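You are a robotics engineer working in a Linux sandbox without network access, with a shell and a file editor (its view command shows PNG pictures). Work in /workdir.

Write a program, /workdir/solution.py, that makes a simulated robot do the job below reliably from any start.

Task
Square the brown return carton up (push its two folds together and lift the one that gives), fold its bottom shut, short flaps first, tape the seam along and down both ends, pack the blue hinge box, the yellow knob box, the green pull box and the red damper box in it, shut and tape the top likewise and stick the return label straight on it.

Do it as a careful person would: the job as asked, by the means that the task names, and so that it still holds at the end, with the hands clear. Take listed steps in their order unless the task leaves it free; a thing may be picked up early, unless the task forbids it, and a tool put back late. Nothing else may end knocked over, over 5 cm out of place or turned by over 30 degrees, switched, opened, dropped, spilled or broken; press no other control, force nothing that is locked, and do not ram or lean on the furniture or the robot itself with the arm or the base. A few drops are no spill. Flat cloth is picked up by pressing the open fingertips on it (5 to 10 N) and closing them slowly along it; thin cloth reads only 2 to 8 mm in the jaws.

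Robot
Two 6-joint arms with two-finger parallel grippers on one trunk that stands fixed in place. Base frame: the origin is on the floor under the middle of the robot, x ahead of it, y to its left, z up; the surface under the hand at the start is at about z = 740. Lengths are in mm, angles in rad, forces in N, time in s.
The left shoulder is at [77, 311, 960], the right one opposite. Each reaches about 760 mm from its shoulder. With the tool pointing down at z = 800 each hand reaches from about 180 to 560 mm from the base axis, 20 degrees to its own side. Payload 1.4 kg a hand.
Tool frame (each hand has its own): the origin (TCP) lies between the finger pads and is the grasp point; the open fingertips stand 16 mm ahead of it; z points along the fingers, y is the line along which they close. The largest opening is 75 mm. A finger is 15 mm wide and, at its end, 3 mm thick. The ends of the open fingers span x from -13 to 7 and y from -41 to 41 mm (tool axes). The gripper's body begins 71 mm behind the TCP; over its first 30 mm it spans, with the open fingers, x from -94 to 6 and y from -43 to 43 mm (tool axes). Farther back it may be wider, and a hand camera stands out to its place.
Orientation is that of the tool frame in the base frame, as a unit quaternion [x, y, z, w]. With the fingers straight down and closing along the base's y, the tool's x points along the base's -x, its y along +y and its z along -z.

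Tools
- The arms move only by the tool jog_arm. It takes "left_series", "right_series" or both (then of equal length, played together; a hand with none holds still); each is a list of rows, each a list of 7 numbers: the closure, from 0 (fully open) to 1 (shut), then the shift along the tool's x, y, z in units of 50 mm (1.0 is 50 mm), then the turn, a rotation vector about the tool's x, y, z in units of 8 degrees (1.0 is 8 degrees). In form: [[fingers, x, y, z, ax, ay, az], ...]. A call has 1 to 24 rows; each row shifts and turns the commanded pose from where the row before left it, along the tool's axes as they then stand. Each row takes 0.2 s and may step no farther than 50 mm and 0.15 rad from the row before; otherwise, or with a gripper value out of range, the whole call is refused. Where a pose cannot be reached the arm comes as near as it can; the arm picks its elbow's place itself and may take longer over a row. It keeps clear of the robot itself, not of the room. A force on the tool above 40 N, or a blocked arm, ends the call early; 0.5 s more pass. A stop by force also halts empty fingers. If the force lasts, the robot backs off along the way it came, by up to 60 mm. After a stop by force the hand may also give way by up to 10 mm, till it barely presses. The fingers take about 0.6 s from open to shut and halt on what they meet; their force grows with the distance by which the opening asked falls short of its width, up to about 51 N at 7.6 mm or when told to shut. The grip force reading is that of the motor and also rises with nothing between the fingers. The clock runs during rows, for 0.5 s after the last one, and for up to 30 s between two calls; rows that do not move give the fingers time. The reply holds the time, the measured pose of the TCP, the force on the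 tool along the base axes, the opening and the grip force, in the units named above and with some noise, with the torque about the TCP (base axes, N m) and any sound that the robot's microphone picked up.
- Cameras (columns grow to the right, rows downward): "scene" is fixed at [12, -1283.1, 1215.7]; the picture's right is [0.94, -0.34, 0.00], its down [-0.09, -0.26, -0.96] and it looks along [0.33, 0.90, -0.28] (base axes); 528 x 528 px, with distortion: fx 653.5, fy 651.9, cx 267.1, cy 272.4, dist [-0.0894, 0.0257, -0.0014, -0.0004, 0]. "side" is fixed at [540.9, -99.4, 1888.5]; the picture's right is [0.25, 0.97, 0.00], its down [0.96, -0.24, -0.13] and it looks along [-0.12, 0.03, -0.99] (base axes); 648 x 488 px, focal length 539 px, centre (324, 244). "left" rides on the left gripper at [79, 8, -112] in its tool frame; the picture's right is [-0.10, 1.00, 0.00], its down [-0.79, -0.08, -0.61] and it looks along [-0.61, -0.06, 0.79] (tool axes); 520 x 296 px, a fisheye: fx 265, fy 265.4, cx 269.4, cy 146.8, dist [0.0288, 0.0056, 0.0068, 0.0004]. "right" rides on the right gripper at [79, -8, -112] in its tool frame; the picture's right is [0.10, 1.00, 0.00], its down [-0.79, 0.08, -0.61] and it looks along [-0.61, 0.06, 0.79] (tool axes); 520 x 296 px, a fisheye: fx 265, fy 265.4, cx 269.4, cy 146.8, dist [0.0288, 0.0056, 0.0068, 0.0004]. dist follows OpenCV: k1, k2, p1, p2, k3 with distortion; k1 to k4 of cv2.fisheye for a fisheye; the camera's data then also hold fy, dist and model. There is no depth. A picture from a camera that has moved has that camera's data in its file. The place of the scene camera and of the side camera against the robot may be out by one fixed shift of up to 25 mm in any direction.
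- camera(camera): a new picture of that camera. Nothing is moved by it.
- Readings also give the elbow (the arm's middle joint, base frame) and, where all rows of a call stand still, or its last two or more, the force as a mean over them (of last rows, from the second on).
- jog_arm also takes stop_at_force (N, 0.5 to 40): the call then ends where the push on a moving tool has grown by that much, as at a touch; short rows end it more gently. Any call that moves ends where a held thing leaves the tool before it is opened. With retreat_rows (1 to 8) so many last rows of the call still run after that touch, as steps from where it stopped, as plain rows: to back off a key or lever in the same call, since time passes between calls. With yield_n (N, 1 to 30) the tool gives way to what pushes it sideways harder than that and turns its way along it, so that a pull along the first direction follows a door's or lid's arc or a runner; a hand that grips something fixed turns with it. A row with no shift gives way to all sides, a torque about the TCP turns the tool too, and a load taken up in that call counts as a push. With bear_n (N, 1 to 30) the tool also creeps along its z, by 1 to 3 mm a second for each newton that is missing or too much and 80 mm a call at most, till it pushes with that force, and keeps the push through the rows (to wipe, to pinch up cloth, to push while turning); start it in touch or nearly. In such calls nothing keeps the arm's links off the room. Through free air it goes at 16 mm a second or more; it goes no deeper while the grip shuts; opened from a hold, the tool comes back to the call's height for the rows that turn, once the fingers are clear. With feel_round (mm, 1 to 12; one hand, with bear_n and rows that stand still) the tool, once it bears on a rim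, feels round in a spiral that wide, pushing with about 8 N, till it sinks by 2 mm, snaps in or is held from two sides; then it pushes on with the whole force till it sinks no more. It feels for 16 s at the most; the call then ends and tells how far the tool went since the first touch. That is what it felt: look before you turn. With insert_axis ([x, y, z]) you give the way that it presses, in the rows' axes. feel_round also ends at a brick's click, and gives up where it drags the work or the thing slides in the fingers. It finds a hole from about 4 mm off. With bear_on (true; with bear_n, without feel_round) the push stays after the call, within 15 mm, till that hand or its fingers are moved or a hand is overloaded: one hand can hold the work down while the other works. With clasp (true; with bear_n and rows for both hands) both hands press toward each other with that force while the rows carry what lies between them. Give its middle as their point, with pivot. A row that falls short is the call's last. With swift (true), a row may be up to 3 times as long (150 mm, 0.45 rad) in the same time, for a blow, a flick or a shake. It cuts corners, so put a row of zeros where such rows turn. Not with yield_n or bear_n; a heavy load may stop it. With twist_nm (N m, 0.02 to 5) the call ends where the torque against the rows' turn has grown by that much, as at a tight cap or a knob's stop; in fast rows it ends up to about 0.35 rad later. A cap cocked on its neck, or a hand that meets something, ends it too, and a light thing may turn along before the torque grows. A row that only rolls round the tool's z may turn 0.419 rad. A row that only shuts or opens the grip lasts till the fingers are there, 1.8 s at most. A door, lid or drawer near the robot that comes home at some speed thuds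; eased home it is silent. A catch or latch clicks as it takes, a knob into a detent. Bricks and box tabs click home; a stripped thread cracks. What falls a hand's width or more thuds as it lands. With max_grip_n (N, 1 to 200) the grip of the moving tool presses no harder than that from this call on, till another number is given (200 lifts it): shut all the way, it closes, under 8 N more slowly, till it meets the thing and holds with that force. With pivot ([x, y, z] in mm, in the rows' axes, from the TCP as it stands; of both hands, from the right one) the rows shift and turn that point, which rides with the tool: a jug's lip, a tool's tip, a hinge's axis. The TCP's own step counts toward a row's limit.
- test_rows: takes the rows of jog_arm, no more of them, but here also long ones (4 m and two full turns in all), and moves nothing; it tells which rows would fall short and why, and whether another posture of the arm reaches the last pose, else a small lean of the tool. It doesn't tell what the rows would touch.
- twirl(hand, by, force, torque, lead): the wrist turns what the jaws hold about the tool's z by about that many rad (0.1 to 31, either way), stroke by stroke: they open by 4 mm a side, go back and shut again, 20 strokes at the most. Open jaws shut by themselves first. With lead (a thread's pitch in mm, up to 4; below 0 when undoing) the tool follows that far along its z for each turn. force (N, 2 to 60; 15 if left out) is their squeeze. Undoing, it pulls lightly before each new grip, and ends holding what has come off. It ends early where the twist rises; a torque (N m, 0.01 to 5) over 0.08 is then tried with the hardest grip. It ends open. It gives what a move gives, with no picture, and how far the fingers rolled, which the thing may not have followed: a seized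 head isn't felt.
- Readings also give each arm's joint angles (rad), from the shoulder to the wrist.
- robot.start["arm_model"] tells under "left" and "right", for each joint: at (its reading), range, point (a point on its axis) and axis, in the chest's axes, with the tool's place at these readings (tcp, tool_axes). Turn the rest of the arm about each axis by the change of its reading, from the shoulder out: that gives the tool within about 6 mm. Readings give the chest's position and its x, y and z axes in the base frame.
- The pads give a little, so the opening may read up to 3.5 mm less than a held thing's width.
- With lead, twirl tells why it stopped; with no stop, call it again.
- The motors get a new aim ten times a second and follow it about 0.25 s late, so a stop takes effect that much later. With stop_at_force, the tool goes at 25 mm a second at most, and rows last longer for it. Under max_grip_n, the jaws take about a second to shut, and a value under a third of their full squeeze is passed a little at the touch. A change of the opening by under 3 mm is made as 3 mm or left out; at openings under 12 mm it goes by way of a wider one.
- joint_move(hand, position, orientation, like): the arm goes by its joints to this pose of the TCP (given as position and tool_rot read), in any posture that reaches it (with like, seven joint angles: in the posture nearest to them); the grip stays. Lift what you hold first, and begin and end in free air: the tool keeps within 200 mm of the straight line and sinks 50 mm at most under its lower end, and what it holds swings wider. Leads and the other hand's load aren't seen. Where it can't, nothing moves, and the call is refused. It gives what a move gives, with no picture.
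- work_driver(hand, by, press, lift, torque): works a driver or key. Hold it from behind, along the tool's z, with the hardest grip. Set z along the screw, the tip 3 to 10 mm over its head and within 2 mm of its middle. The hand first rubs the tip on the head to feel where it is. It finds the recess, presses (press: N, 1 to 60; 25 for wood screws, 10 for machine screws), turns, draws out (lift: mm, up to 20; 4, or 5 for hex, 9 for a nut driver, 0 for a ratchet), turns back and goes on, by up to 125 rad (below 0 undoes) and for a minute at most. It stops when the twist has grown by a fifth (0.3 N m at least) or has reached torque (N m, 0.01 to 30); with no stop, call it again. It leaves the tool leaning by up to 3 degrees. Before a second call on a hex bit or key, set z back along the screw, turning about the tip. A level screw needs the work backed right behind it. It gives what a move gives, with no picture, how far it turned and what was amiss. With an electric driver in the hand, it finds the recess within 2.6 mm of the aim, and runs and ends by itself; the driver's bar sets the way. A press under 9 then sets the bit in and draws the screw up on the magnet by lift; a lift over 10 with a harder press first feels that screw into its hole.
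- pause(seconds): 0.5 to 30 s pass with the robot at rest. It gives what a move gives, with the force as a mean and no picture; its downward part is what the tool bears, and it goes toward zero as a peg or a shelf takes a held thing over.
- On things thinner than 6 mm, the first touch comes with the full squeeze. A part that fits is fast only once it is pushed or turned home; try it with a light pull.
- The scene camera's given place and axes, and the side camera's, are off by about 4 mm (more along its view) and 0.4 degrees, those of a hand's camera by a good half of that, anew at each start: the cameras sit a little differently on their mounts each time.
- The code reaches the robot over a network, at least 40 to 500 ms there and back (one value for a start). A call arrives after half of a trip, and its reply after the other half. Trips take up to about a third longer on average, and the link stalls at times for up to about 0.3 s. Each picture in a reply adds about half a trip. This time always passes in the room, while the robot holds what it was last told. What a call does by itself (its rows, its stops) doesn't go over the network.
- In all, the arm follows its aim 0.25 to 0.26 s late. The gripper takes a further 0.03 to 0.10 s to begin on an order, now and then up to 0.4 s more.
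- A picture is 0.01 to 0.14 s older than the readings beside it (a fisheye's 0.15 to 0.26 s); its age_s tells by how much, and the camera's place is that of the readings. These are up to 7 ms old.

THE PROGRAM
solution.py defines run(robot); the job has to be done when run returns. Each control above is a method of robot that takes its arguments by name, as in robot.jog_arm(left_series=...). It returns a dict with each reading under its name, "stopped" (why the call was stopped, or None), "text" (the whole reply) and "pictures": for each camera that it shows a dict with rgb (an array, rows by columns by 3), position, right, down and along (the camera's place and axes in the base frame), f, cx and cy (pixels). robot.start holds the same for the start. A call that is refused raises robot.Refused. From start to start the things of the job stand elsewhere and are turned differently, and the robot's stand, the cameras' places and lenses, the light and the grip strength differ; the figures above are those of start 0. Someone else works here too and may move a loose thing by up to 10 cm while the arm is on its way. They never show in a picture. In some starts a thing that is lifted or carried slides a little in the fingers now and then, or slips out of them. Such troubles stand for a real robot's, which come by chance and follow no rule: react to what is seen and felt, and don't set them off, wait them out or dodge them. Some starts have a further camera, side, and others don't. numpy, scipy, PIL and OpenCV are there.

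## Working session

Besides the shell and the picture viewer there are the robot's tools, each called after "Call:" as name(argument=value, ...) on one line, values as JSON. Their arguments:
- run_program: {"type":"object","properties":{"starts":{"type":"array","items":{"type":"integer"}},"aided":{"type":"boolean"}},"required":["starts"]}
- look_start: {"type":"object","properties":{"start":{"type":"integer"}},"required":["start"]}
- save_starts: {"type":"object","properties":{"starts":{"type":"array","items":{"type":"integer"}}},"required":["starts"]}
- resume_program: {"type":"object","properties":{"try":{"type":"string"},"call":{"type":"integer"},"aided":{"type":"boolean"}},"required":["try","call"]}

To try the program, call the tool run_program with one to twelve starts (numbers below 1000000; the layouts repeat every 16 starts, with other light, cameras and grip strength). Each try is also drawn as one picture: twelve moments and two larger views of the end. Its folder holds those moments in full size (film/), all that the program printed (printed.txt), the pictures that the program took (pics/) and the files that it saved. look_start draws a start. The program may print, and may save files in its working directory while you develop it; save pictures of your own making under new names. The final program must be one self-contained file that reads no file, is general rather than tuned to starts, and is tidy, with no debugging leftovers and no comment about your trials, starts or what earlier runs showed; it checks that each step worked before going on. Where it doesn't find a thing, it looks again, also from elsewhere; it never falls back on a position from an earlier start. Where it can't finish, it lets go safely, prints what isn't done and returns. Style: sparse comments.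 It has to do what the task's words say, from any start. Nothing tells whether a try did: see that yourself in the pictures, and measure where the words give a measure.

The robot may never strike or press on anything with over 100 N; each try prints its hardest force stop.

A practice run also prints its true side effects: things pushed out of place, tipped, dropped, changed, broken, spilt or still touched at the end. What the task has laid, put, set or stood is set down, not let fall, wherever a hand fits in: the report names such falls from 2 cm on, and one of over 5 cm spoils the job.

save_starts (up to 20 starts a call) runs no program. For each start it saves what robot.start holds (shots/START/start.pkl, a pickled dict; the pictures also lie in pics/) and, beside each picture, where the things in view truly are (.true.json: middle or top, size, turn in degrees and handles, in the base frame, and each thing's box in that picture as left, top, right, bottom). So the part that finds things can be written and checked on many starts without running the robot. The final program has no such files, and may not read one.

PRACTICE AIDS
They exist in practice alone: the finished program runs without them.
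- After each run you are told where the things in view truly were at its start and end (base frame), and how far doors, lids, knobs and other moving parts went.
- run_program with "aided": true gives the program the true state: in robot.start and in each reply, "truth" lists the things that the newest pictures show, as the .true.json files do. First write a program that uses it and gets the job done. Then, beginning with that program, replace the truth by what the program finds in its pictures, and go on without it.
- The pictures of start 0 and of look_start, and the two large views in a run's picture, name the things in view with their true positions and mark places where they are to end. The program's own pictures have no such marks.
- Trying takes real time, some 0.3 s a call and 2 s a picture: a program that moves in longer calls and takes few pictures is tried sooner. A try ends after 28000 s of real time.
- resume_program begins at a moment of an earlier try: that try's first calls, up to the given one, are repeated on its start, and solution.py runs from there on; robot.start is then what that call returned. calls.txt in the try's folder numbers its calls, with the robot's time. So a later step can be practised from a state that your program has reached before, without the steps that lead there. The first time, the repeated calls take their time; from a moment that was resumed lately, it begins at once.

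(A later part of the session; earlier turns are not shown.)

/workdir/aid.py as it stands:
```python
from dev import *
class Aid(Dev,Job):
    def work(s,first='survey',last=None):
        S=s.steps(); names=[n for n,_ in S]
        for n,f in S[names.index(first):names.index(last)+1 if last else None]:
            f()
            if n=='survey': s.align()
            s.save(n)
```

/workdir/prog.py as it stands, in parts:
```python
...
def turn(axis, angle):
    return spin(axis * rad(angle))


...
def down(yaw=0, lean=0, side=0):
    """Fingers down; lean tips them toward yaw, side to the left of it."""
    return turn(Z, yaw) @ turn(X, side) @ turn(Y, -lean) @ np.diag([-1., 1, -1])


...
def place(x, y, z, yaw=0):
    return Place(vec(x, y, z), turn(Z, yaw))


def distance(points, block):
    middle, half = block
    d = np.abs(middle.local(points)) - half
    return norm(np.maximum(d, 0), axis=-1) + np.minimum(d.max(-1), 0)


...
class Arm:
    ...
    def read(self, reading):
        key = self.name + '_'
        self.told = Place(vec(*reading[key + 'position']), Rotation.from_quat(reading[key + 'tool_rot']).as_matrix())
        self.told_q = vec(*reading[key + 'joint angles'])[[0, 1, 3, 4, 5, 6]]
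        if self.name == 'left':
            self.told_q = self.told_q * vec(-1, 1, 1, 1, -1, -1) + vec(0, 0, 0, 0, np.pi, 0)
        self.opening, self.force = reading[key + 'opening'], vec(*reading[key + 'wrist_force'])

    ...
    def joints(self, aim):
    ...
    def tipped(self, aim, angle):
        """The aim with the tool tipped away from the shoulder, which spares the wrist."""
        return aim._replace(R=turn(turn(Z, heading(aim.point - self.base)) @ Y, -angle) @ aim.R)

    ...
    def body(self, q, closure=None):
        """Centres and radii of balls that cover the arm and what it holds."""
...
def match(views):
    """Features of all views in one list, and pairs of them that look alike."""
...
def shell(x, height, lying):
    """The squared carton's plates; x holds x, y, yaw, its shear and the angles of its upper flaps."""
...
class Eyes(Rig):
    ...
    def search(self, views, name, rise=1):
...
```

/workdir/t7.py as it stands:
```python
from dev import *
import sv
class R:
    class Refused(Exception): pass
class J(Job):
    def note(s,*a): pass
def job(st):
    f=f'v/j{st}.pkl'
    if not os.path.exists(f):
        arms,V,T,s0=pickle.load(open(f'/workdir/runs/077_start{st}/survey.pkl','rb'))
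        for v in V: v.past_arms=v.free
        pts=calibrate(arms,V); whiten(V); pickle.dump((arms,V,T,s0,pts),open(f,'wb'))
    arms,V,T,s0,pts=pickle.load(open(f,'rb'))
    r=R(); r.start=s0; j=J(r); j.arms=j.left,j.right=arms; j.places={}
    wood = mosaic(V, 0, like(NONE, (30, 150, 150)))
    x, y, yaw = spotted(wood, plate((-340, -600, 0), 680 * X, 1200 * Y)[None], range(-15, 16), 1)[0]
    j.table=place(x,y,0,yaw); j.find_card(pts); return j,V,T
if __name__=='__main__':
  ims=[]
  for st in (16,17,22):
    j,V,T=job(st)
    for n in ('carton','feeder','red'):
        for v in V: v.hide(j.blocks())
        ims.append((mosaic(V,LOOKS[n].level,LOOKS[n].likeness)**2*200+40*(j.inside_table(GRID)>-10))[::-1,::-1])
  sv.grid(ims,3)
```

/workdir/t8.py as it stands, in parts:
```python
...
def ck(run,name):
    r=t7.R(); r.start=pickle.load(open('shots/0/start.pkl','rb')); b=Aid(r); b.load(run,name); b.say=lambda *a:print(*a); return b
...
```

Call:
run_program(starts=[35,37,41,44], aided=true)

```text
start 35: the program ran to its end; ended at 2366 s after 1365 calls; force stops 0; side effects: none; picture: runs/087_start35/film.png
truly, at the start (base frame, mm): blue hinge box middle [374.0, 375.0, 759.0], turned 23.0 degrees; brown return carton inside top [445.0, 210.0, 818.0], turned -90.0 degrees; yellow knob box middle [459.0, 564.0, 759.0], turned 80.0 degrees; green pull box middle [540.0, 372.0, 755.0], turned -173.0 degrees; red damper box middle [612.0, 566.0, 754.0], turned 46.0 degrees; return label middle [575.0, -305.0, 815.0], turned -90.0 degrees; brown return carton back bottom flap middle [401.0, 60.0, 751.0], turned to 0.0 degrees (shut 90.0, open 0.0); brown return carton right bottom flap middle [405.0, 25.0, 744.0], turned to -0.0 degrees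 (shut 90.0, open 0.0); brown return carton back wall middle [490.0, 60.0, 751.0], turned to 178.0 degrees (shut 90.0, open 0.0); brown return carton right wall middle [490.0, 25.0, 744.0], turned to 2.0 degrees (shut 90.0, open 0.0); brown return carton front bottom flap middle [401.0, 210.0, 742.0], turned to 0.0 degrees (shut 90.0, open 0.0); brown return carton left bottom flap middle [405.0, 245.0, 748.0], turned to 0.0 degrees (shut 90.0, open 0.0); brown return carton left wall middle [490.0, 245.0, 748.0], turned to 2.0 degrees (shut 90.0, open 0.0); brown return carton back top flap middle [579.0, 60.0, 751.0], turned to 0.0 degrees (shut 90.0, open 0.0); red tape gun middle [524.0, -156.0, 769.0], turned 10.0 degrees; brown return carton front top flap middle [579.0, 210.0, 742.0], turned to 0.0 degrees (shut 90.0, open 0.0)
truly, at the end (base frame, mm): brown return carton middle [517.0, 77.0, 792.0], turned -91.0 degrees; blue hinge box middle [469.0, 92.0, 765.0], turned -91.0 degrees; brown return carton inside top [441.0, 78.0, 748.0], turned -91.0 degrees; yellow knob box middle [472.0, 90.0, 803.0], turned -91.0 degrees; green pull box middle [409.0, 85.0, 762.0], turned 93.0 degrees; red damper box middle [411.0, 95.0, 791.0], turned -92.0 degrees; return label middle [405.0, 75.0, 845.0], turned 1.0 degrees; brown return carton left wall middle [442.0, 190.0, 792.0], turned to 90.0 degrees (shut 90.0, open 0.0); brown return carton left top flap middle [441.0, 152.0, 839.0], turned to 89.9 degrees (shut 90.0, open 0.0); label feeder middle [601.0, -305.0, 777.0], turned -90.0 degrees; brown return carton left bottom flap middle [441.0, 152.0, 745.0], turned to 89.7 degrees (shut 90.0, open 0.0); brown return carton back top flap middle [402.0, 79.0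, 843.0], turned to 90.2 degrees (shut 90.0, open 0.0); brown return carton back wall middle [364.0, 79.0, 792.0], turned to 90.0 degrees (shut 90.0, open 0.0)
truly, parts that move: brown return carton back bottom flap turns from 90 (shut) to 0 (open) degrees: 0 at the start, -9.2 to 90.6 on the way, 90 at the end; brown return carton right bottom flap turns from 90 (shut) to 0 (open) degrees: -0 at the start, -0 to 154.1 on the way, 89.7 at the end; brown return carton back wall turns from 90 (shut) to 0 (open) degrees: 178 at the start, 45 to 178 on the way, 90 at the end; brown return carton right wall turns from 90 (shut) to 0 (open) degrees: 2 at the start, 2 to 135 on the way, 90 at the end; brown return carton front bottom flap turns from 90 (shut) to 0 (open) degrees: 0 at the start, -1.2 to 90.7 on the way, 90 at the end; brown return carton left bottom flap turns from 90 (shut) to 0 (open) degrees: 0 at the start, 0 to 154.3 on the way, 89.7 at the end; brown return carton left wall turns from 90 (shut) to 0 (open) degrees: 2 at the start, 2 to 135 on the way, 90 at the end; brown return carton back top flap turns from 90 (shut) to 0 (open) degrees: 0 at the start, -0.9 to 90.3 on the way, 90.2 at the end

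start 37: the program ran to its end; ended at 617 s after 332 calls; force stops 0; side effects: none; picture: runs/087_start37/film.png
truly, at the start (base frame, mm): brown return carton middle [468.0, 136.0, 742.0], turned -88.0 degrees; blue hinge box middle [472.0, 442.0, 759.0], turned 97.0 degrees; brown return carton inside top [423.0, 134.0, 818.0], turned -88.0 degrees; yellow knob box middle [338.0, 335.0, 759.0], turned 26.0 degrees; green pull box middle [653.0, 244.0, 755.0], turned 67.0 degrees; red damper box middle [328.0, 497.0, 754.0], turned -33.0 degrees; return label middle [412.0, -404.0, 815.0], turned -74.0 degrees; brown return carton back bottom flap middle [384.0, -17.0, 751.0], turned to 0.0 degrees (shut 90.0, open 0.0); brown return carton left bottom flap middle [382.0, 168.0, 748.0], turned to 0.0 degrees (shut 90.0, open 0.0); brown return carton front bottom flap middle [379.0, 133.0, 742.0], turned to 0.0 degrees (shut 90.0, open 0.0); brown return carton back wall middle [473.0, -14.0, 751.0], turned to 178.0 degrees (shut 90.0, open 0.0); brown return carton left wall middle [467.0, 171.0, 748.0], turned to 2.0 degrees (shut 90.0, open 0.0); brown return carton back top flap middle [562.0, -11.0, 751.0], turned to 0.0 degrees (shut 90.0, open 0.0); brown return carton left top flap middle [552.0, 174.0, 748.0], turned to 0.0 degrees (shut 90.0, open 0.0); red tape gun middle [519.0, -200.0, 769.0], turned 5.0 degrees; brown return carton front top flap middle [557.0, 139.0, 742.0], turned to 0.0 degrees (shut 90.0, open 0.0)
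truly, at the end (base frame, mm): brown return carton middle [336.0, -131.0, 866.0], turned -63.0 degrees; blue hinge box middle [472.0, 442.0, 759.0], turned 97.0 degrees; yellow knob box middle [338.0, 335.0, 759.0], turned 26.0 degrees; green pull box middle [653.0, 244.0, 755.0], turned 67.0 degrees; red damper box middle [328.0, 497.0, 754.0], turned -33.0 degrees; return label middle [412.0, -404.0, 815.0], turned -74.0 degrees; brown return carton left wall middle [356.0, 3.0, 866.0], turned to 88.9 degrees (shut 90.0, open 0.0); brown return carton left top flap middle [356.0, 3.0, 782.0], turned to -0.0 degrees (shut 90.0, open 0.0); brown return carton left bottom flap middle [372.0, -32.0, 911.0], turned to 93.4 degrees (shut 90.0, open 0.0); brown return carton front bottom flap middle [362.0, -118.0, 942.0], turned to 48.7 degrees (shut 90.0, open 0.0); brown return carton back wall middle [475.0, -64.0, 866.0], turned to 91.1 degrees (shut 90.0, open 0.0); brown return carton front top flap middle [338.0, -130.0, 778.0], turned to 1.9 degrees (shut 90.0, open 0.0); brown return carton back top flap middle [476.0, -64.0, 778.0], turned to -1.0 degrees (shut 90.0, open 0.0); brown return carton back bottom flap middle [456.0, -74.0, 949.0], turned to 33.1 degrees (shut 90.0, open 0.0); brown return carton right bottom flap middle [439.0, -163.0, 911.0], turned to 93.5 degrees (shut 90.0, open 0.0); brown return carton right wall middle [456.0, -198.0, 866.0], turned to 88.9 degrees (shut 90.0, open 0.0)
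truly, parts that move: brown return carton back bottom flap turns from 90 (shut) to 0 (open) degrees: 0 at the start, -10.1 to 68.8 on the way, 33.1 at the end; brown return carton left bottom flap turns from 90 (shut) to 0 (open) degrees: 0 at the start, 0 to 154 on the way, 93.4 at the end; brown return carton front bottom flap turns from 90 (shut) to 0 (open) degrees: 0 at the start, -1.1 to 90.6 on the way, 48.7 at the end; brown return carton back wall turns from 90 (shut) to 0 (open) degrees: 178 at the start, 45 to 178 on the way, 91.1 at the end; brown return carton left wall turns from 90 (shut) to 0 (open) degrees: 2 at the start, 2 to 135 on the way, 88.9 at the end; brown return carton back top flap turns from 90 (shut) to 0 (open) degrees: 0 at the start, -1 to 4.9 on the way, -1 at the end; brown return carton left top flap turns from 90 (shut) to 0 (open) degrees: 0 at the start, 0 to 0 on the way, -0 at the end; brown return carton front top flap turns from 90 (shut) to 0 (open) degrees: 0 at the start, 0 to 7.8 on the way, 1.9 at the end

start 41: the program ran to its end; ended at 972 s after 546 calls; force stops 0; side effects: rc gun is still touched; picture: runs/087_start41/film.png
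truly, at the start (base frame, mm): brown return carton middle [465.0, 133.0, 742.0], turned -2.0 degrees; blue hinge box middle [600.0, 519.0, 759.0], turned -106.0 degrees; brown return carton inside top [464.0, 88.0, 818.0], turned -2.0 degrees; yellow knob box middle [451.0, 505.0, 759.0], turned 176.0 degrees; green pull box middle [532.0, 364.0, 755.0], turned -153.0 degrees; red damper box middle [316.0, 469.0, 754.0], turned -67.0 degrees; return label middle [445.0, -322.0, 815.0], turned -108.0 degrees; label feeder middle [470.0, -330.0, 777.0], turned -108.0 degrees; brown return carton left top flap middle [433.0, 219.0, 748.0], turned to 0.0 degrees (shut 90.0, open 0.0); brown return carton front top flap middle [468.0, 222.0, 742.0], turned to 0.0 degrees (shut 90.0, open 0.0); brown return carton left wall middle [430.0, 134.0, 748.0], turned to 2.0 degrees (shut 90.0, open 0.0); red tape gun middle [539.0, -117.0, 769.0], turned 12.0 degrees; brown return carton left bottom flap middle [428.0, 49.0, 748.0], turned to 0.0 degrees (shut 90.0, open 0.0); brown return carton front bottom flap middle [463.0, 44.0, 742.0], turned to 0.0 degrees (shut 90.0, open 0.0)
truly, at the end (base frame, mm): brown return carton middle [567.0, 177.0, 853.0], turned 0.0 degrees; blue hinge box middle [600.0, 519.0, 759.0], turned -106.0 degrees; brown return carton inside top [644.0, 133.0, 857.0], turned 0.0 degrees; yellow knob box middle [451.0, 505.0, 759.0], turned 176.0 degrees; green pull box middle [536.0, 365.0, 755.0], turned -152.0 degrees; red damper box middle [316.0, 469.0, 754.0], turned -67.0 degrees; return label middle [445.0, -322.0, 815.0], turned -108.0 degrees; red tape gun middle [419.0, 194.0, 950.0], turned -84.0 degrees; brown return carton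 left wall middle [639.0, 178.0, 965.0], turned to 87.4 degrees (shut 90.0, open 0.0); brown return carton front top flap middle [566.0, 266.0, 853.0], turned to 0.2 degrees (shut 90.0, open 0.0); brown return carton left bottom flap middle [639.0, 132.0, 927.0], turned to 91.8 degrees (shut 90.0, open 0.0); brown return carton left top flap middle [638.0, 263.0, 965.0], turned to 0.3 degrees (shut 90.0, open 0.0); brown return carton front bottom flap middle [593.0, 98.0, 854.0], turned to 42.4 degrees (shut 90.0, open 0.0); brown return carton back bottom flap middle [701.0, 95.0, 853.0], turned to 32.2 degrees (shut 90.0, open 0.0); brown return carton right top flap middle [648.0, 263.0, 743.0], turned to 1.1 degrees (shut 90.0, open 0.0); brown return carton right bottom flap middle [649.0, 132.0, 780.0], turned to 91.7 degrees (shut 90.0, open 0.0)
truly, parts that move: brown return carton left top flap turns from 90 (shut) to 0 (open) degrees: 0 at the start, 0 to 0.3 on the way, 0.3 at the end; brown return carton front top flap turns from 90 (shut) to 0 (open) degrees: 0 at the start, -1.4 to 9.4 on the way, 0.2 at the end; brown return carton left wall turns from 90 (shut) to 0 (open) degrees: 2 at the start, 2 to 133 on the way, 87.4 at the end; brown return carton left bottom flap turns from 90 (shut) to 0 (open) degrees: 0 at the start, 0 to 153.7 on the way, 91.8 at the end; brown return carton front bottom flap turns from 90 (shut) to 0 (open) degrees: 0 at the start, -1.3 to 90.8 on the way, 42.4 at the end; brown return carton back wall turns from 90 (shut) to 0 (open) degrees: 178 at the start, 47 to 178 on the way, 92.6 at the end; brown return carton back top flap turns from 90 (shut) to 0 (open) degrees: 0 at the start, -5 to 3 on the way, -0.5 at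 the end; brown return carton back bottom flap turns from 90 (shut) to 0 (open) degrees: 0 at the start, -8.9 to 68.7 on the way, 32.2 at the end

start 44: the program ran to its end; ended at 2462 s after 1410 calls; force stops 0; side effects: none; picture: runs/087_start44/film.png
truly, at the start (base frame, mm): brown return carton middle [430.0, 133.0, 742.0], turned -94.0 degrees; blue hinge box middle [457.0, 318.0, 759.0], turned 5.0 degrees; brown return carton inside top [386.0, 137.0, 818.0], turned -94.0 degrees; yellow knob box middle [555.0, 435.0, 759.0], turned 135.0 degrees; green pull box middle [685.0, 58.0, 755.0], turned -119.0 degrees; red damper box middle [673.0, 280.0, 754.0], turned -76.0 degrees; return label middle [547.0, -405.0, 815.0], turned -90.0 degrees; brown return carton back bottom flap middle [330.0, -9.0, 751.0], turned to 0.0 degrees (shut 90.0, open 0.0); brown return carton back wall middle [418.0, -16.0, 751.0], turned to 178.0 degrees (shut 90.0, open 0.0); brown return carton left bottom flap middle [348.0, 175.0, 748.0], turned to 0.0 degrees (shut 90.0, open 0.0); brown return carton front bottom flap middle [341.0, 140.0, 742.0], turned to 0.0 degrees (shut 90.0, open 0.0); brown return carton left wall middle [433.0, 168.0, 748.0], turned to 2.0 degrees (shut 90.0, open 0.0); brown return carton back top flap middle [507.0, -23.0, 751.0], turned to 0.0 degrees (shut 90.0, open 0.0); red tape gun middle [545.0, -205.0, 769.0], turned 24.0 degrees; brown return carton left top flap middle [517.0, 162.0, 748.0], turned to 0.0 degrees (shut 90.0, open 0.0); brown return carton front top flap middle [519.0, 126.0, 742.0], turned to 0.0 degrees (shut 90.0, open 0.0)
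truly, at the end (base frame, mm): brown return carton middle [514.0, 23.0, 792.0], turned -89.0 degrees; blue hinge box middle [465.0, 35.0, 766.0], turned -90.0 degrees; brown return carton inside top [437.0, 22.0, 748.0], turned -89.0 degrees; yellow knob box middle [466.0, 37.0, 804.0], turned -90.0 degrees; green pull box middle [405.0, 35.0, 762.0], turned 91.0 degrees; red damper box middle [405.0, 39.0, 791.0], turned 91.0 degrees; return label middle [404.0, 20.0, 845.0], turned 1.0 degrees; label feeder middle [572.0, -405.0, 777.0], turned -90.0 degrees; brown return carton left wall middle [436.0, 133.0, 792.0], turned to 89.1 degrees (shut 90.0, open 0.0); brown return carton left top flap middle [437.0, 95.0, 839.0], turned to 89.9 degrees (shut 90.0, open 0.0); red tape gun middle [543.0, -205.0, 769.0], turned 25.0 degrees; brown return carton right wall middle [438.0, -91.0, 792.0], turned to 89.1 degrees (shut 90.0, open 0.0)
truly, parts that move: brown return carton back bottom flap turns from 90 (shut) to 0 (open) degrees: 0 at the start, -8.8 to 90.7 on the way, 90 at the end; brown return carton back wall turns from 90 (shut) to 0 (open) degrees: 178 at the start, 45.9 to 178 on the way, 90.9 at the end; brown return carton left bottom flap turns from 90 (shut) to 0 (open) degrees: 0 at the start, -0.1 to 154.2 on the way, 89.7 at the end; brown return carton front bottom flap turns from 90 (shut) to 0 (open) degrees: 0 at the start, -1 to 90.8 on the way, 90 at the end; brown return carton left wall turns from 90 (shut) to 0 (open) degrees: 2 at the start, 2 to 134.1 on the way, 89.1 at the end; brown return carton back top flap turns from 90 (shut) to 0 (open) degrees: 0 at the start, -1.5 to 90.4 on the way, 90.2 at the end; brown return carton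 left top flap turns from 90 (shut) to 0 (open) degrees: 0 at the start, -1.5 to 101 on the way, 89.9 at the end; brown return carton front top flap turns from 90 (shut) to 0 (open) degrees: 0 at the start, -7.5 to 90.3 on the way, 90.1 at the end
```

```bash
cd /workdir; python3 - <<'E'
import re
for st in (37,41):
    L=open(f'runs/087_start{st}/log.txt').read().split('\n'); i=next(i for i,l in enumerate(L) if 'CHECKPOINT stood' in l); print('==',st)
    for l in L[i-4:i+42]:
        if not re.match(r' +(File|~|\^|f\()',l): print(re.sub(r' +',' ',l)[:150])
E
```

```text
== 37
[202 361s] shell [478 137 0 2 0 1 -1 3] err [-1 -1 -1 0 0 1 -1 3] q71
[203 364s] CHECKPOINT square
[207 374s] pinched r [381 119 913] miss [ 0 -2 -5] [0 2 0] F [ 0 1 -1] o 3
[231 425s] shell [448 -80 5 1 4 1 0 3] err [2 2 0 0 2 1 0 1] q80
[232 427s] CHECKPOINT stood
[232 427s] off [3.3 4.4 0.3]
[237 441s] short l [433 1 859] miss [ 7 -1 2] [-1 -1 0] F [ 1 -6 4] o 0
[237 441s] short r [ 454 -161 862] miss [1 1 0] [1 0 0] F [0 6 7] o 0
[238 441s] carton [370 -87 866] yaw -85 tilt 90 | bb 2 ft 1 lb 154 lw 90 rb 154 rw 90
[242 471s] carton [370 -86 866] yaw -85 tilt 90 | bb 2 ft 1 lb 94 lw 90 rb 94 rw 90
[262 503s] shell [447 -80 5 0 5 62 0 97] err [ 1 0 0 0 3 -31 0 3] q79
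[263 506s] CHECKPOINT short
[271 522s] astride l [506 -8 912] miss [2 0 4] [0 0 0] F [0 0 0] o 26
[271 522s] astride r [358 -43 974] miss [1 1 1] [0 0 0] F [-1 0 0] o 0
[272 522s] carton [370 -86 867] yaw -85 tilt 90 | bb 1 ft 1 lb 94 lw 89 rb 94 rw 89
[291 539s] near l [508 -11 919] miss [-1 3 -3] [1 0 0] F [ 3 -1 -1] o 26
[291 539s] near r [438 -72 923] miss [-9 1 -2] [-1 2 0] F [0 1 7] o 0
[292 539s] carton [ 384 -105 866] yaw -78 tilt 90 | bb 2 fb 90 ft 1 lb 94 lw 90 rb 94 rw 90
[297 548s] carton [367 -97 866] yaw -83 tilt 90 | bb 69 fb 90 ft 7 lb 94 lw 92 rb 95 rw 92
[299 551s] stopped in row 3 (left hand): the held thing left the tool; the commanded pose is now the measured one
[304 560s] carton [ 355 -125 866] yaw -70 tilt 90 | bb 44 fb 88 ft 2 lb 94 lw 92 rb 94 rw 92
[308 575s] carton [ 337 -133 866] yaw -63 tilt 90 | bb 33 bt -1 fb 49 ft 2 lb 93 lw 89 rb 94 rw 89
[330 611s] shell [ 409 -100 27 -2 50 94 50 96] err [ 1 0 0 0 17 1 2 2] q57
[331 614s] CHECKPOINT long
[331 614s] off [-37.7 -12. 21.8]
[332 617s] in <lambda>
 self.achieve(lambda: self.tape(height), lambda: self.tape_shown(height) > -.7, 'the tape does not hold')
 top = self.start_tape(height)
 self.stand_at(self.tape_spot, height)
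 self.shift(goal, height)
 self.close_in(start(0, 0, z), start, 5)
 self.travel(arm, aim, 1)
 raise Trouble(f'a place is out of the {arm.name} arm\'s reach')
prog.Trouble: a place is out of the right arm's reach

== 41
[282 553s] shell [474 117 16 -1 -1 2 -2 2] err [-1 1 1 0 -1 2 -2 2] q65
[283 555s] CHECKPOINT square
[287 566s] pinched r [389 72 913] miss [-2 -1 -6] [-1 1 0] F [1 0 0] o 3
[311 615s] shell [449 -61 7 -2 3 2 1 2] err [0 1 0 1 1 2 1 2] q77
[312 618s] CHECKPOINT stood
[312 618s] off [4. 4. 0.5]
[317 632s] short l [434 21 862] miss [ 4 -2 0] [-1 -1 0] F [ 1 -4 6] o 0
[317 632s] short r [ 458 -139 863] miss [ 1 -1 -2] [1 0 0] F [-1 5 6] o 0
[318 632s] carton [373 -67 866] yaw -82 tilt 90 | ft 1 lb 154 lw 88 rb 153 rw 88
[322 662s] carton [373 -67 866] yaw -82 tilt 90 | ft 1 lb 94 lw 88 rb 93 rw 88
[342 694s] shell [450 -59 7 -1 3 63 1 96] err [ 0 1 0 1 2 -31 0 3] q67
[343 697s] CHECKPOINT short
[351 713s] astride l [507 15 915] miss [0 0 1] [0 0 0] F [2 0 0] o 26
[351 713s] astride r [358 -25 976] miss [ 2 0 -1] [0 0 0] F [-2 0 -1] o 0
[352 713s] carton [373 -67 867] yaw -82 tilt 90 | lb 94 lw 87 rb 93 rw 87
[371 730s] near l [510 14 917] miss [-3 0 -1] [ 0 1 -1] F [ 3 0 -1] o 26
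[371 730s] near r [440 -53 922] miss [-8 2 -2] [0 1 0] F [1 0 7] o 0
[372 730s] carton [390 -87 866] yaw -76 tilt 90 | bb 2 fb 90 ft 1 lb 93 lw 90 rb 93 rw 90
[377 739s] carton [373 -78 866] yaw -81 tilt 90 | bb 69 fb 90 ft 6 lb 93 lw 92 rb 95 rw 92
[379 742s] stopped in row 4 (left hand): the held thing left the tool; the commanded pose is now the measured one
[384 750s] carton [365 -80 866] yaw -76 tilt 90 | bb 57 bt -5 fb 91 ft 6 lb 96 lw 90 rb 97 rw 90
[388 766s] carton [354 -89 866] yaw -70 tilt 90 | bb 33 bt -1 fb 54 ft 2 lb 93 lw 89 rb 93 rw 89
[410 799s] shell [428 -64 20 -1 36 93 56 95] err [0 1 0 0 3 0 2 1] q60
[411 802s] CHECKPOINT long
[411 802s] off [-17. 3.3 12.7]
[419 817s] shifted l [433 47 842] miss [-2 1 -2] [0 1 0] F [-2 4 2] o 0
[419 817s] shifted r [ 457 -174 839] miss [ 2 -4 1] [-1 -1 0] F [ 1 -3 -2] o 0
[440 850s] shell [446 -64 7 -2 36 95 56 96] err [ 1 0 -1 1 3 2 3 3] q67
[440 850s] off [0.8 1. 0.1]
[452 867s] found gun [ 317 -380 -99] err [-3 0 0] q85
[455 874s] found gun hover [ 320 -380 -100] err [0 0 0] q83
[459 879s] gun r [ 311 -323 762] miss [-1 1 0] [0 0 0] F [0 0 0] o 22
[473 900s] carton [373 -68 866] yaw -83 tilt 90 | bb 33 fb 77 ft 5 lb 93 lw 87 rb 93 rw 87 | red tape gun [ 474 -282 1102] -75.4 93
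[508 931s] roller [ -14 -110 -25] (-75, 12, 70, 0, 12) [10.8 5.2 0. ] [0. 0. 0.]
[540 964s] roller [ 0 129 -1] (130.5, 0, 15, 90, 0) [ 0.4 -0.4 -0.9] [0. 0. 0.]
[545 968s] roller [ 0 129 -11] (130.5, -10, 0, 90, 0) [ 0.2 0.2 -0.7] [0. 0. 0.]
[545 968s] hold [ 0. 20. 0.] [ 70 -12 -71]
[546 972s] stopped in row 14 (left hand): the held thing left the tool; the commanded pose is now the measured one
[546 972s] ^^^^^^^^^^^^^^^^^^^^^^^^^^^^^^^^^^^^^^^^^^^^^^^^^^^^^^^^^^^^^
 work()
 self.achieve(lambda: self.tape(height), lambda: self.tape_shown(height) > -.7, 'the tape does not hold')
```

View /workdir/runs/087_start44/film.png

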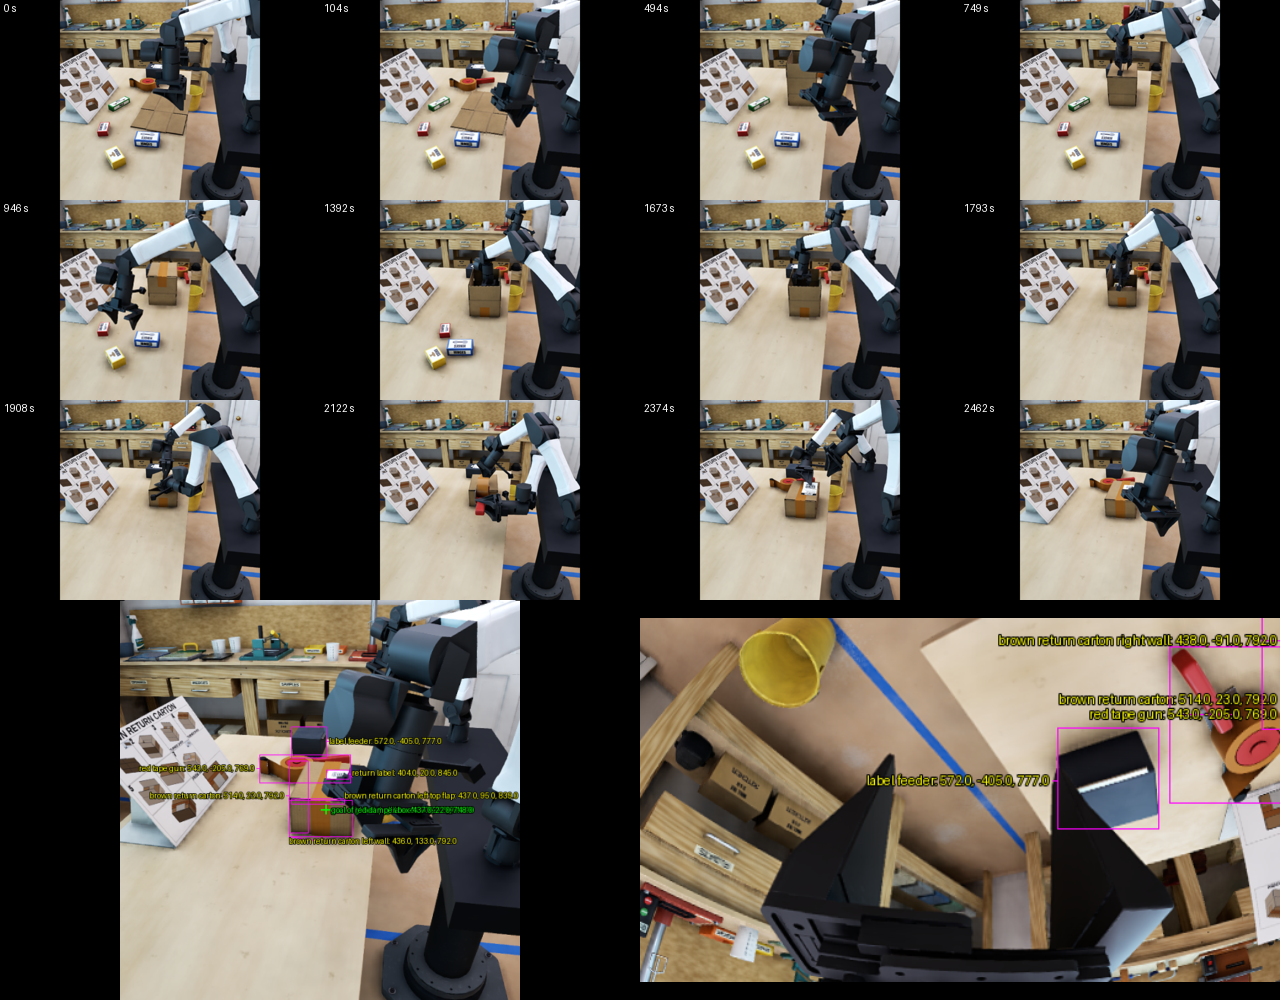

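```bash
cd /workdir && cat > lg <<'E'
#!/usr/bin/env python3
# lg run from to [grep]
import sys,re,glob
for d in sorted(glob.glob(f'/workdir/runs/{sys.argv[1]}*')):
    L=open(d+'/log.txt').read().split('\n'); a,b=sys.argv[2:4]; g=sys.argv[4] if len(sys.argv)>4 else '.'
    i=next((i for i,l in enumerate(L) if l.endswith('CHECKPOINT '+a)),-1 if a=='-' else None)
    if i is None: continue
    j=next((j for j,l in enumerate(L) if j>i and l.endswith('CHECKPOINT '+b)),len(L)); print('==',d.split('/')[-1])
    for l in L[i+1:j]:
        if l and not l.startswith(' ') and re.search(g,l): print(re.sub(r'\[ ','[',re.sub(r' +',' ',re.sub(r'^\[(\d+) \d+s\]',r'\1',l)))[:150])
E
chmod +x lg; ./lg 087_start35 short long; ./lg 087_start44 short long;  ./lg 087_start35 short2 long2; ./lg 087_start44 short2 long2
```

```text
== 087_start35
292 astride l [508 -10 914] miss [0 1 2] [0 0 0] F [2 0 1] o 26
292 astride r [357 -43 975] miss [2 1 0] [0 0 0] F [-2 0 0] o 0
293 carton [370 -86 867] yaw -86 tilt 90 | bb 1 lb 94 lw 90 rb 94 rw 90
312 near l [506 -13 918] miss [2 4 -2] [1 0 0] F [2 1 0] o 26
312 near r [438 -71 923] miss [-9 0 -2] [0 2 0] F [-1 0 6] o 0
313 carton [386 -111 866] yaw -76 tilt 90 | bb 2 fb 90 ft 3 lb 94 lw 89 rb 94 rw 89
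318 carton [368 -88 866] yaw -87 tilt 90 | bb 69 fb 91 ft 2 lb 94 lw 91 rb 97 rw 91
324 carton [363 -89 866] yaw -87 tilt 90 | bb 91 fb 91 ft 6 lb 95 lw 91 rb 97 rw 91
328 carton [368 -88 866] yaw -87 tilt 90 | bb 53 fb 54 ft 2 lb 94 lw 90 rb 94 rw 90
348 shell [444 -83 4 1 56 95 56 95] err [0 0 0 0 3 1 3 1] q65
== 087_start44
291 astride l [507 -13 915] miss [0 0 1] [0 0 0] F [2 0 0] o 26
291 astride r [355 -48 974] miss [3 2 1] [0 -1 0] F [-2 0 -1] o 0
292 carton [369 -91 867] yaw -85 tilt 90 | bb 1 fb 1 lb 94 lw 89 rb 93 rw 89
311 near l [510 -15 918] miss [-3 2 -2] [0 0 -1] F [3 0 0] o 26
311 near r [432 -74 924] miss [-4 -1 -3] [-1 1 0] F [2 0 7] o 0
312 carton [380 -98 866] yaw -80 tilt 90 | bb 1 bt 1 fb 90 ft 2 lb 94 lw 88 rb 93 rw 88
317 carton [369 -94 866] yaw -85 tilt 90 | bb 70 fb 91 ft 4 lb 95 lw 90 rb 96 rw 90
323 carton [363 -94 866] yaw -84 tilt 90 | bb 91 bt -2 fb 91 ft 8 lb 96 lw 90 rb 97 rw 90
327 carton [369 -93 866] yaw -84 tilt 90 | bb 53 fb 54 ft 2 lb 94 lw 89 rb 93 rw 89
347 shell [448 -86 6 0 56 95 56 95] err [3 0 0 1 3 1 2 2] q66
== 087_start35
985 astride l [509 -17 845] miss [-1 1 -2] [0 0 0] F [2 1 1] o 26
985 astride r [359 -51 903] miss [0 1 0] [0 0 0] F [-2 0 -1] o 0
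986 carton [526 -80 792] yaw -86 tilt 90 | bb 90 fb 90 lb 90 lt 84 lw 90 rb 90 rt 94 rw 90
1005 near l [513 -13 843] miss [-4 -2 0] [-1 1 -1] F [-1 1 -1] o 26
1005 near r [431 -79 849] miss [-1 0 -1] [0 1 -1] F [0 0 8] o 0
1006 carton [532 -76 792] yaw -85 tilt 90 | bb 90 bt 90 fb 90 ft 2 lb 90 lt 90 lw 90 rb 90 rt 94 rw 90
1011 carton [528 -70 792] yaw -83 tilt 90 | bb 90 bt 90 fb 90 ft 68 lb 90 lt 90 lw 90 rb 90 rt 94 rw 90
1017 carton [528 -69 792] yaw -83 tilt 90 | bb 90 bt 90 fb 90 ft 90 lb 90 lt 90 lw 90 rb 90 rt 94 rw 90
1021 carton [528 -70 792] yaw -83 tilt 90 | bb 90 bt 52 fb 90 ft 53 lb 90 lt 87 lw 90 rb 90 rt 94 rw 90
1041 shell [451 -79 8 1 56 93 53 94] err [0 1 1 1 3 6 1 0] q76
== 087_start44
1053 astride l [505 -13 843] miss [0 0 0] [0 1 0] F [-2 1 2] o 26
1053 astride r [354 -49 902] miss [2 1 0] [0 0 0] F [-3 -1 0] o 0
1054 carton [521 -77 792] yaw -85 tilt 90 | bb 90 fb 90 lb 90 lt 86 lw 89 rb 90 rt 94 rw 89
1073 near l [510 -11 844] miss [-6 -2 0] [0 2 -1] F [0 0 0] o 26
1073 near r [430 -77 849] miss [-3 0 -1] [0 1 0] F [1 1 8] o 0
1074 carton [521 -77 792] yaw -85 tilt 90 | bb 90 bt 90 fb 90 ft 1 lb 90 lt 90 lw 89 rb 90 rt 94 rw 89
1079 carton [517 -72 792] yaw -83 tilt 90 | bb 90 bt 90 fb 90 ft 69 lb 90 lt 90 lw 89 rb 90 rt 94 rw 89
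1085 carton [517 -72 792] yaw -83 tilt 90 | bb 90 bt 90 fb 90 ft 90 lb 90 lt 90 lw 89 rb 90 rt 94 rw 89
1089 carton [517 -72 792] yaw -83 tilt 90 | bb 90 bt 53 fb 90 ft 52 lb 90 lt 88 lw 89 rb 90 rt 94 rw 89
1109 shell [441 -82 7 1 55 93 57 95] err [1 0 0 0 3 6 3 1] q76
```

```bash
cd /workdir && ./lg 087_start35 - rest 'shell|label|tape \[|last|MISS|hardest|leant|stopped|reach|off' | sed 's/ err / e/' | cut -c1-110; ./lg 087_start44 - rest 'label|tape \[|last|MISS|hardest|leant|stopped|reach' | cut -c1-140
```

```text
== 087_start35
223 shell [512 172 -2 2 0 2 -2 2] e[0 -1 0 -1 0 2 -2 2] q64
252 shell [445 -81 5 1 3 2 1 3] e[1 1 0 0 2 1 1 2] q74
253 off [0.1 4.2 0.3]
283 shell [447 -80 4 1 2 97 1 52] e[1 0 0 1 1 3 0 -42] q78
348 shell [444 -83 4 1 56 95 56 95] e[0 0 0 0 3 1 3 1] q65
349 off [-0.4 1.9 -1.3]
510 shell [445 -85 3 0 96 89 92 88] e[1 0 0 -1 6 -5 2 -6] q62
510 tape [100 100 100]
605 shell [445 -84 4 0 90 93 88 93] e[0 1 0 0 0 -1 -2 -1] q67
631 shell [470 -81 5 0 0 0 1 1] e[-1 0 1 0 0 0 1 1] q69
660 shell [413 33 7 1 3 3 2 1] e[0 0 -1 1 2 3 1 1] q83
661 off [1.5 3.1 -0.3]
717 shell [412 32 6 0 3 0 0 1] e[1 0 -1 0 2 1 0 2] q77
718 off [0.5 2.2 -1.2]
775 shell [414 32 6 0 2 0 1 0] e[0 0 0 0 1 1 1 1] q85
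776 off [1.8 2. -0.8]
832 shell [413 33 6 1 2 0 0 0] e[1 1 0 1 2 1 0 1] q81
833 off [1.6 3. -1. ]
856 stopped in row 4 (left hand): the held thing left the tool; the commanded pose is now the measured one
856 MISS stopped in row 4 (left hand): the held thing left the tool; the commanded pose is now the measured on
916 shell [416 30 8 0 0 0 1 -1] e[1 0 0 0 2 1 1 1] q82
917 off [-18.4 117.3 2.7]
946 shell [448 -87 5 0 1 1 0 1] e[1 0 -1 1 2 2 0 2] q77
946 off [3.3 -2.3 -0.1]
976 shell [448 -87 5 1 -1 64 0 98] e[0 0 0 1 1 4 1 4] q78
1041 shell [451 -79 8 1 56 93 53 94] e[0 1 1 1 3 6 1 0] q76
1042 off [6.6 5.3 2.9]
1071 shell [449 -82 7 0 56 92 55 93] e[-1 1 0 1 3 5 3 -1] q79
1071 off [4.3 2.4 2.3]
1231 shell [454 -84 8 1 98 95 92 89] e[-1 0 0 1 8 5 2 -5] q72
1231 tape [100 100 100]
1232 last stand (0, 25) [430 80 740] 0
1232 off [23.7 -163.5 7.8]
1261 shell [430 81 -1 0 98 95 96 94] e[0 0 -1 0 8 5 5 0] q80
1261 off [0.4 0.6 -0.6]
1302 label [566 -304 -90 814 -1 0] e[-1 -1 0] q80
1323 label [395 84 -2 909 42 -3] e[2 2 -2] q73
1327 carton [508 80 792] yaw -91 tilt 90 | bb 90 bt 90 fb 90 ft 90 lb 90 lt 90 lw 90 rb 90 rt 94 rw 90 | retur
1334 carton [507 79 792] yaw -91 tilt 90 | bb 90 bt 90 fb 90 ft 90 lb 90 lt 90 lw 90 rb 90 rt 94 rw 90 | retur
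1361 shell [431 79 -1 0 89 91 90 94] e[1 -1 0 -1 -1 1 0 0] q76
1361 label [395 76 1 845 0 -1] e[0 -1 -1] q91
1362 carton [507 79 792] yaw -91 tilt 90 | bb 90 bt 90 fb 90 ft 90 lb 90 lt 90 lw 90 rb 90 rt 94 rw 90 | retur
1363 CHECKPOINT label
== 087_start44
509 tape [100 100 100]
617 stopped in row 4 (left hand): the held thing left the tool; the commanded pose is now the measured one
617 MISS stopped in row 4 (left hand): the held thing left the tool; the commanded pose is now the measured one
755 MISS the green box was missed
788 the left forearm leant o: 
789 the left forearm leant o: 
1271 tape [100 100 100]
1272 last stand (0, 25) [430 20 740] 0
1344 label [536 -403 -90 814 0 0] err [0 3 0] q73
1367 label [397 20 0 909 41 -1] err [1 1 -1] q64
1372 carton [503 23 792] yaw -89 tilt 90 | bb 90 bt 90 fb 90 ft 90 lb 90 lt 90 lw 89 rb 90 rt 94 rw 89 | return label [394 23 856] 1.0 1
1379 carton [503 22 792] yaw -89 tilt 90 | bb 90 bt 90 fb 90 ft 90 lb 90 lt 90 lw 89 rb 90 rt 94 rw 89 | return label [393 19 845] 1.0 0
1406 label [393 19 1 846 0 -1] err [1 0 0] q84
1407 carton [503 22 792] yaw -89 tilt 90 | bb 90 bt 90 fb 90 ft 90 lb 90 lt 90 lw 89 rb 90 rt 94 rw 89 | return label [393 19 845] 1.0 0
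1408 CHECKPOINT label
```

```bash
cd /workdir && ./lg 087_start44 taped green | sed 's/ err / e/; s/bb 90 bt.*| //; s/bb 90 .*| //' | cut -c1-125; ./lg 087_start35 red yellow | sed 's/ err / e/; s/bb 90 .*| //' | cut -c1-125; grep -A2 "leant o" runs/087_start44/log.txt | head -3 | cut -c1-200
```

```text
== 087_start44
523 found blue [446 318 -176] e[0 0 -1] q89
523 blue [446 318 759] -176 (array([0, 0, -100]), True)
535 found yellow [543 435 135] e[0 0 0] q63
535 yellow [543 435 759] 135 (array([0, 0, -100]), True)
547 found red [662 279 105] e[1 0 1] q65
547 red [662 279 754] 105 None
547 rake 100 [68 19 -71]
563 found red [561 272 106] e[-1 0 1] q73
563 red [561 272 754] 106 (array([0, 0, -100]), True)
575 found green [672 55 62] e[-2 -2 1] q76
575 green [672 55 755] 62 None
575 rake 100 [68 -36 -64]
592 found green [584 94 62] e[2 0 0] q73
592 green [584 94 755] 62 None
592 rake 100 [63 -33 -71]
608 found green [490 133 63] e[0 0 0] q82
608 green [490 133 755] 63 (array([0, 0, -100]), True)
611 found green hover [489 132 63] e[-1 -1 0] q95
614 over l [492 134 778] miss [-2 -1 2] [0 0 0] F [0 0 -1] o 60
615 down l [491 134 753] miss [-1 -1 -3] [0 0 0] F [0 0 0] o 60
616 box l [491 134 753] miss [-1 -1 -3] [0 0 0] F [-1 0 2] o 40
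617 stopped in row 4 (left hand): the held thing left the tool; the commanded pose is now the measured one
617 MISS stopped in row 4 (left hand): the held thing left the tool; the commanded pose is now the measured one
632 found green [487 134 64] e[1 0 1] q80
632 green [487 134 755] 64 (array([0, 0, -100]), True)
635 found green hover [485 134 63] e[0 -1 0] q94
638 over l [487 134 780] miss [0 0 0] [0 0 0] F [2 -1 -1] o 60
639 down l [485 135 754] miss [2 -1 -4] [0 0 0] F [1 0 0] o 60
640 box l [485 135 751] miss [1 -1 -1] [0 0 0] F [-1 -1 1] o 40
657 found green [399 427 19] e[2 2 0] q67
657 green [399 427 755] 19 (array([0, 0, -100]), True)
658 CHECKPOINT cleared
678 shell [449 -93 7 -1 93 93 89 92] e[3 1 1 -1 3 -3 -1 -1] q68
681 clamp l [387 11 891] miss [1 3 -6] [1 1 1] F [-1 8 0] o 0
681 clamp r [411 -207 885] miss [3 -4 0] [-1 -1 0] F [2 -7 0] o 0
704 shell [472 -92 9 0 -1 1 1 2] e[-1 0 0 0 -1 1 1 2] q68
705 CHECKPOINT tipped
709 pinched r [418 -120 913] miss [-3 -1 -6] [0 2 0] F [0 0 0] o 2
733 shell [423 16 3 2 4 1 2 0] e[2 2 0 1 2 1 1 1] q82
734 CHECKPOINT open
734 off [9.3 -14.8 -3.8]
747 found green [400 426 19] e[2 0 0] q67
747 green [400 426 755] 19 (array([0, 0, -100]), True)
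750 found green hover [396 425 19] e[-1 -1 0] q94
753 over l [401 425 779] miss [-2 1 1] [0 0 0] F [-1 1 0] o 60
754 down l [402 425 776] miss [-2 0 -26] [0 0 0] F [-2 1 15] o 60
755 box l [406 427 769] miss [-7 -1 -19] [-1 2 0] F [0 0 12] o 0
755 MISS the green box was missed
769 found green [398 427 20] e[1 0 0] q80
769 green [398 427 755] 20 (array([0, 0, -100]), True)
772 found green hover [397 426 20] e[-1 -1 0] q94
775 over l [399 427 779] miss [-1 0 1] [0 0 0] F [-1 0 0] o 60
776 down l [398 426 751] miss [0 0 -1] [0 0 0] F [-1 0 0] o 60
777 box l [397 426 749] miss [1 1 1] [0 0 -1] F [0 0 1] o 40
786 in l [399 19 771] miss [-7 8 -8] [2 2 0] F [1 0 0] o 40
787 carton [494 19 792] yaw -84 tilt 90 | green pull box [399 18 772] 93.0 3
788 the left forearm leant o: 
789 the left forearm leant o: 
793 carton [492 21 792] yaw -84 tilt 90 | green pull box [391 22 764] 97.0 1
812 shell [417 13 6 2 3 1 2 0] e[2 1 0 0 2 2 1 1] q86
== 087_start35
833 off [1.6 3. -1. ]
846 found yellow [446 565 80] e[1 -1 -1] q78
846 yellow [446 565 759] 80 (array([0, 0, -100]), True)
849 found yellow hover [446 567 80] e[1 1 0] q95
852 over l [449 569 796] miss [-3 -3 -8] [0 1 0] F [2 1 -1] o 70
853 down l [447 568 762] miss [-1 -2 -4] [0 0 0] F [-2 -2 1] o 70
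854 box l [446 567 758] miss [0 -2 0] [0 0 0] F [0 1 2] o 49
856 stopped in row 4 (left hand): the held thing left the tool; the commanded pose is now the measured one
856 MISS stopped in row 4 (left hand): the held thing left the tool; the commanded pose is now the measured one
871 found yellow [462 547 70] e[2 -1 -3] q64
871 yellow [462 547 759] 70 (array([0, 0, -100]), True)
874 found yellow hover [463 547 71] e[2 -1 -1] q95
877 over l [461 550 787] miss [1 -2 1] [0 0 0] F [1 0 -1] o 70
878 down l [458 545 752] miss [4 2 6] [0 -1 0] F [-3 -2 0] o 70
879 box l [459 547 748] miss [3 1 10] [0 -1 0] F [1 1 -1] o 49
889 in l [442 48 811] miss [-1 0 -6] [0 0 0] F [0 -1 1] o 49
890 carton [490 40 792] yaw -84 tilt 90 | yellow knob box [445 51 807] -82.6 8
896 carton [492 40 792] yaw -83 tilt 90 | yellow knob box [446 50 803] -82.6 3
916 shell [416 30 8 0 0 0 1 -1] e[1 0 0 0 2 1 1 1] q82
[788 1394s]  the left forearm leant o: 
[789 1395s]  the left forearm leant o: 
[793 1399s]  carton [492  21 792] yaw -84 tilt 90 | bb 90 bt 1 fb 90 ft 2 lb 91 lt -2 lw 89 rb 93 rt -1 rw 89 | green pull box [391  22 764] 97.0 1
```

```bash
cd /workdir && cat > t13.py <<'E'
from t8 import *
b=ck('087_start44','open'); L=b.left
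for spot in (b.carton,PACK_SPOT,place(400,50,TABLE,7),place(412,60,TABLE,7)):
  for name in ('green','blue'):
    size=BOXES[name]; slot=SLOTS[name]
    R=spot.R@turn(Y,-6*np.sign(slot[0]))@turn(X,3)@down(-90)
    for z in (slot[2],120):
        a=L.tipped(Aim(spot(*slot[:2],z+max(size[2]-20,9)),R,TIP),np.interp(z,(120,200),(0,10))); q=L.joints(a); c,r=L.body(q,.3)
        pl=shell(np.r_[spot.p[:2],spot.yaw,0,0,0,0,0],BASE,False); P=(np.array([(1-u-v,u,v) for u in np.linspace(0,1,20) for v in np.linspace(0,1,20)])@pl).reshape(-1,3)
        g=cdist(c,P).min(1)-r
        print(I(spot.p[:2]),name,z,I(deg(q)),'links',I(g[:10]),'hand',I(g[20:].min()),'robot',I(min(distance(c,k).min() for k in b.room['robot'])))
E
python3 t13.py; grep -rh "leant" runs/0[2-8]*/log.txt | cut -c1-220 | sed 's/^[^a-z]*//' | sort | uniq -c | sort -rn | head
```

```text
[423  16] green 7 [-42  61  62  63  92  45] links [205 169 148 184 145 121  91  71  26  -6] hand 7 robot 155
[423  16] green 120 [-42  55  47  84  92  45] links [213 186 173 220 201 193 180 171 101  90] hand 40 robot 164
[423  16] blue 7 [-40  62  59  57  84  47] links [203 165 143 181 145 125 100  77  30  -3] hand 8 robot 154
[423  16] blue 120 [-40  58  40  80  84  47] links [209 177 160 209 195 193 186 179 109 102] hand 48 robot 161
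[412  30] green 7 [-42  57  70  60  93  42] links [193 166 156 193 153 127  95  71  26  -8] hand 7 robot 161
[412  30] green 120 [-42  50  56  80  93  42] links [204 188 187 233 212 202 185 171 101  89] hand 40 robot 172
[412  30] blue 7 [-40  58  67  54  84  43] links [192 163 153 191 155 133 105  77  30  -2] hand 8 robot 161
[412  30] blue 120 [-40  52  52  75  84  43] links [201 182 178 227 209 204 192 179 109 102] hand 48 robot 170
[400  50] green 7 [-41  52  79  55  93  43] links [183 168 171 207 164 135 100  71  26  -8] hand 7 robot 169
[400  50] green 120 [-41  44  68  75  93  43] links [198 195 206 252 226 212 190 171 101  89] hand 40 robot 181
[400  50] blue 7 [-39  52  77  49  84  44] links [182 167 169 206 166 141 110  77  30  -2] hand 8 robot 169
[400  50] blue 120 [-39  45  64  70  84  44] links [195 190 200 247 225 215 198 179 109 102] hand 48 robot 179
[412  60] green 7 [-39  53  78  56  92  45] links [187 171 171 206 163 134  99  71  26  -7] hand 7 robot 168
[412  60] green 120 [-39  45  66  76  92  45] links [202 197 206 251 225 211 189 171 101  90] hand 40 robot 180
[412  60] blue 7 [-37  53  76  49  84  46] links [186 169 169 206 165 140 109  77  30  -3] hand 8 robot 168
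[412  60] blue 120 [-37  46  62  70  84  46] links [199 192 199 246 224 213 197 179 109 102] hand 48 robot 178
     11 s]  the left forearm leant o: 
      5 the left forearm leant on so: ']
      2 s]  the left forearm leant o:  hardest press of base, t: 40 N
      1 s] stopped in row 6 (left hand): the arm was blocked (forearm on something outside); the commanded pose is now the measured one the left forearm leant o: 
      1 s]  the left forearm leant o:  hardest press of base, t: 39 N
```

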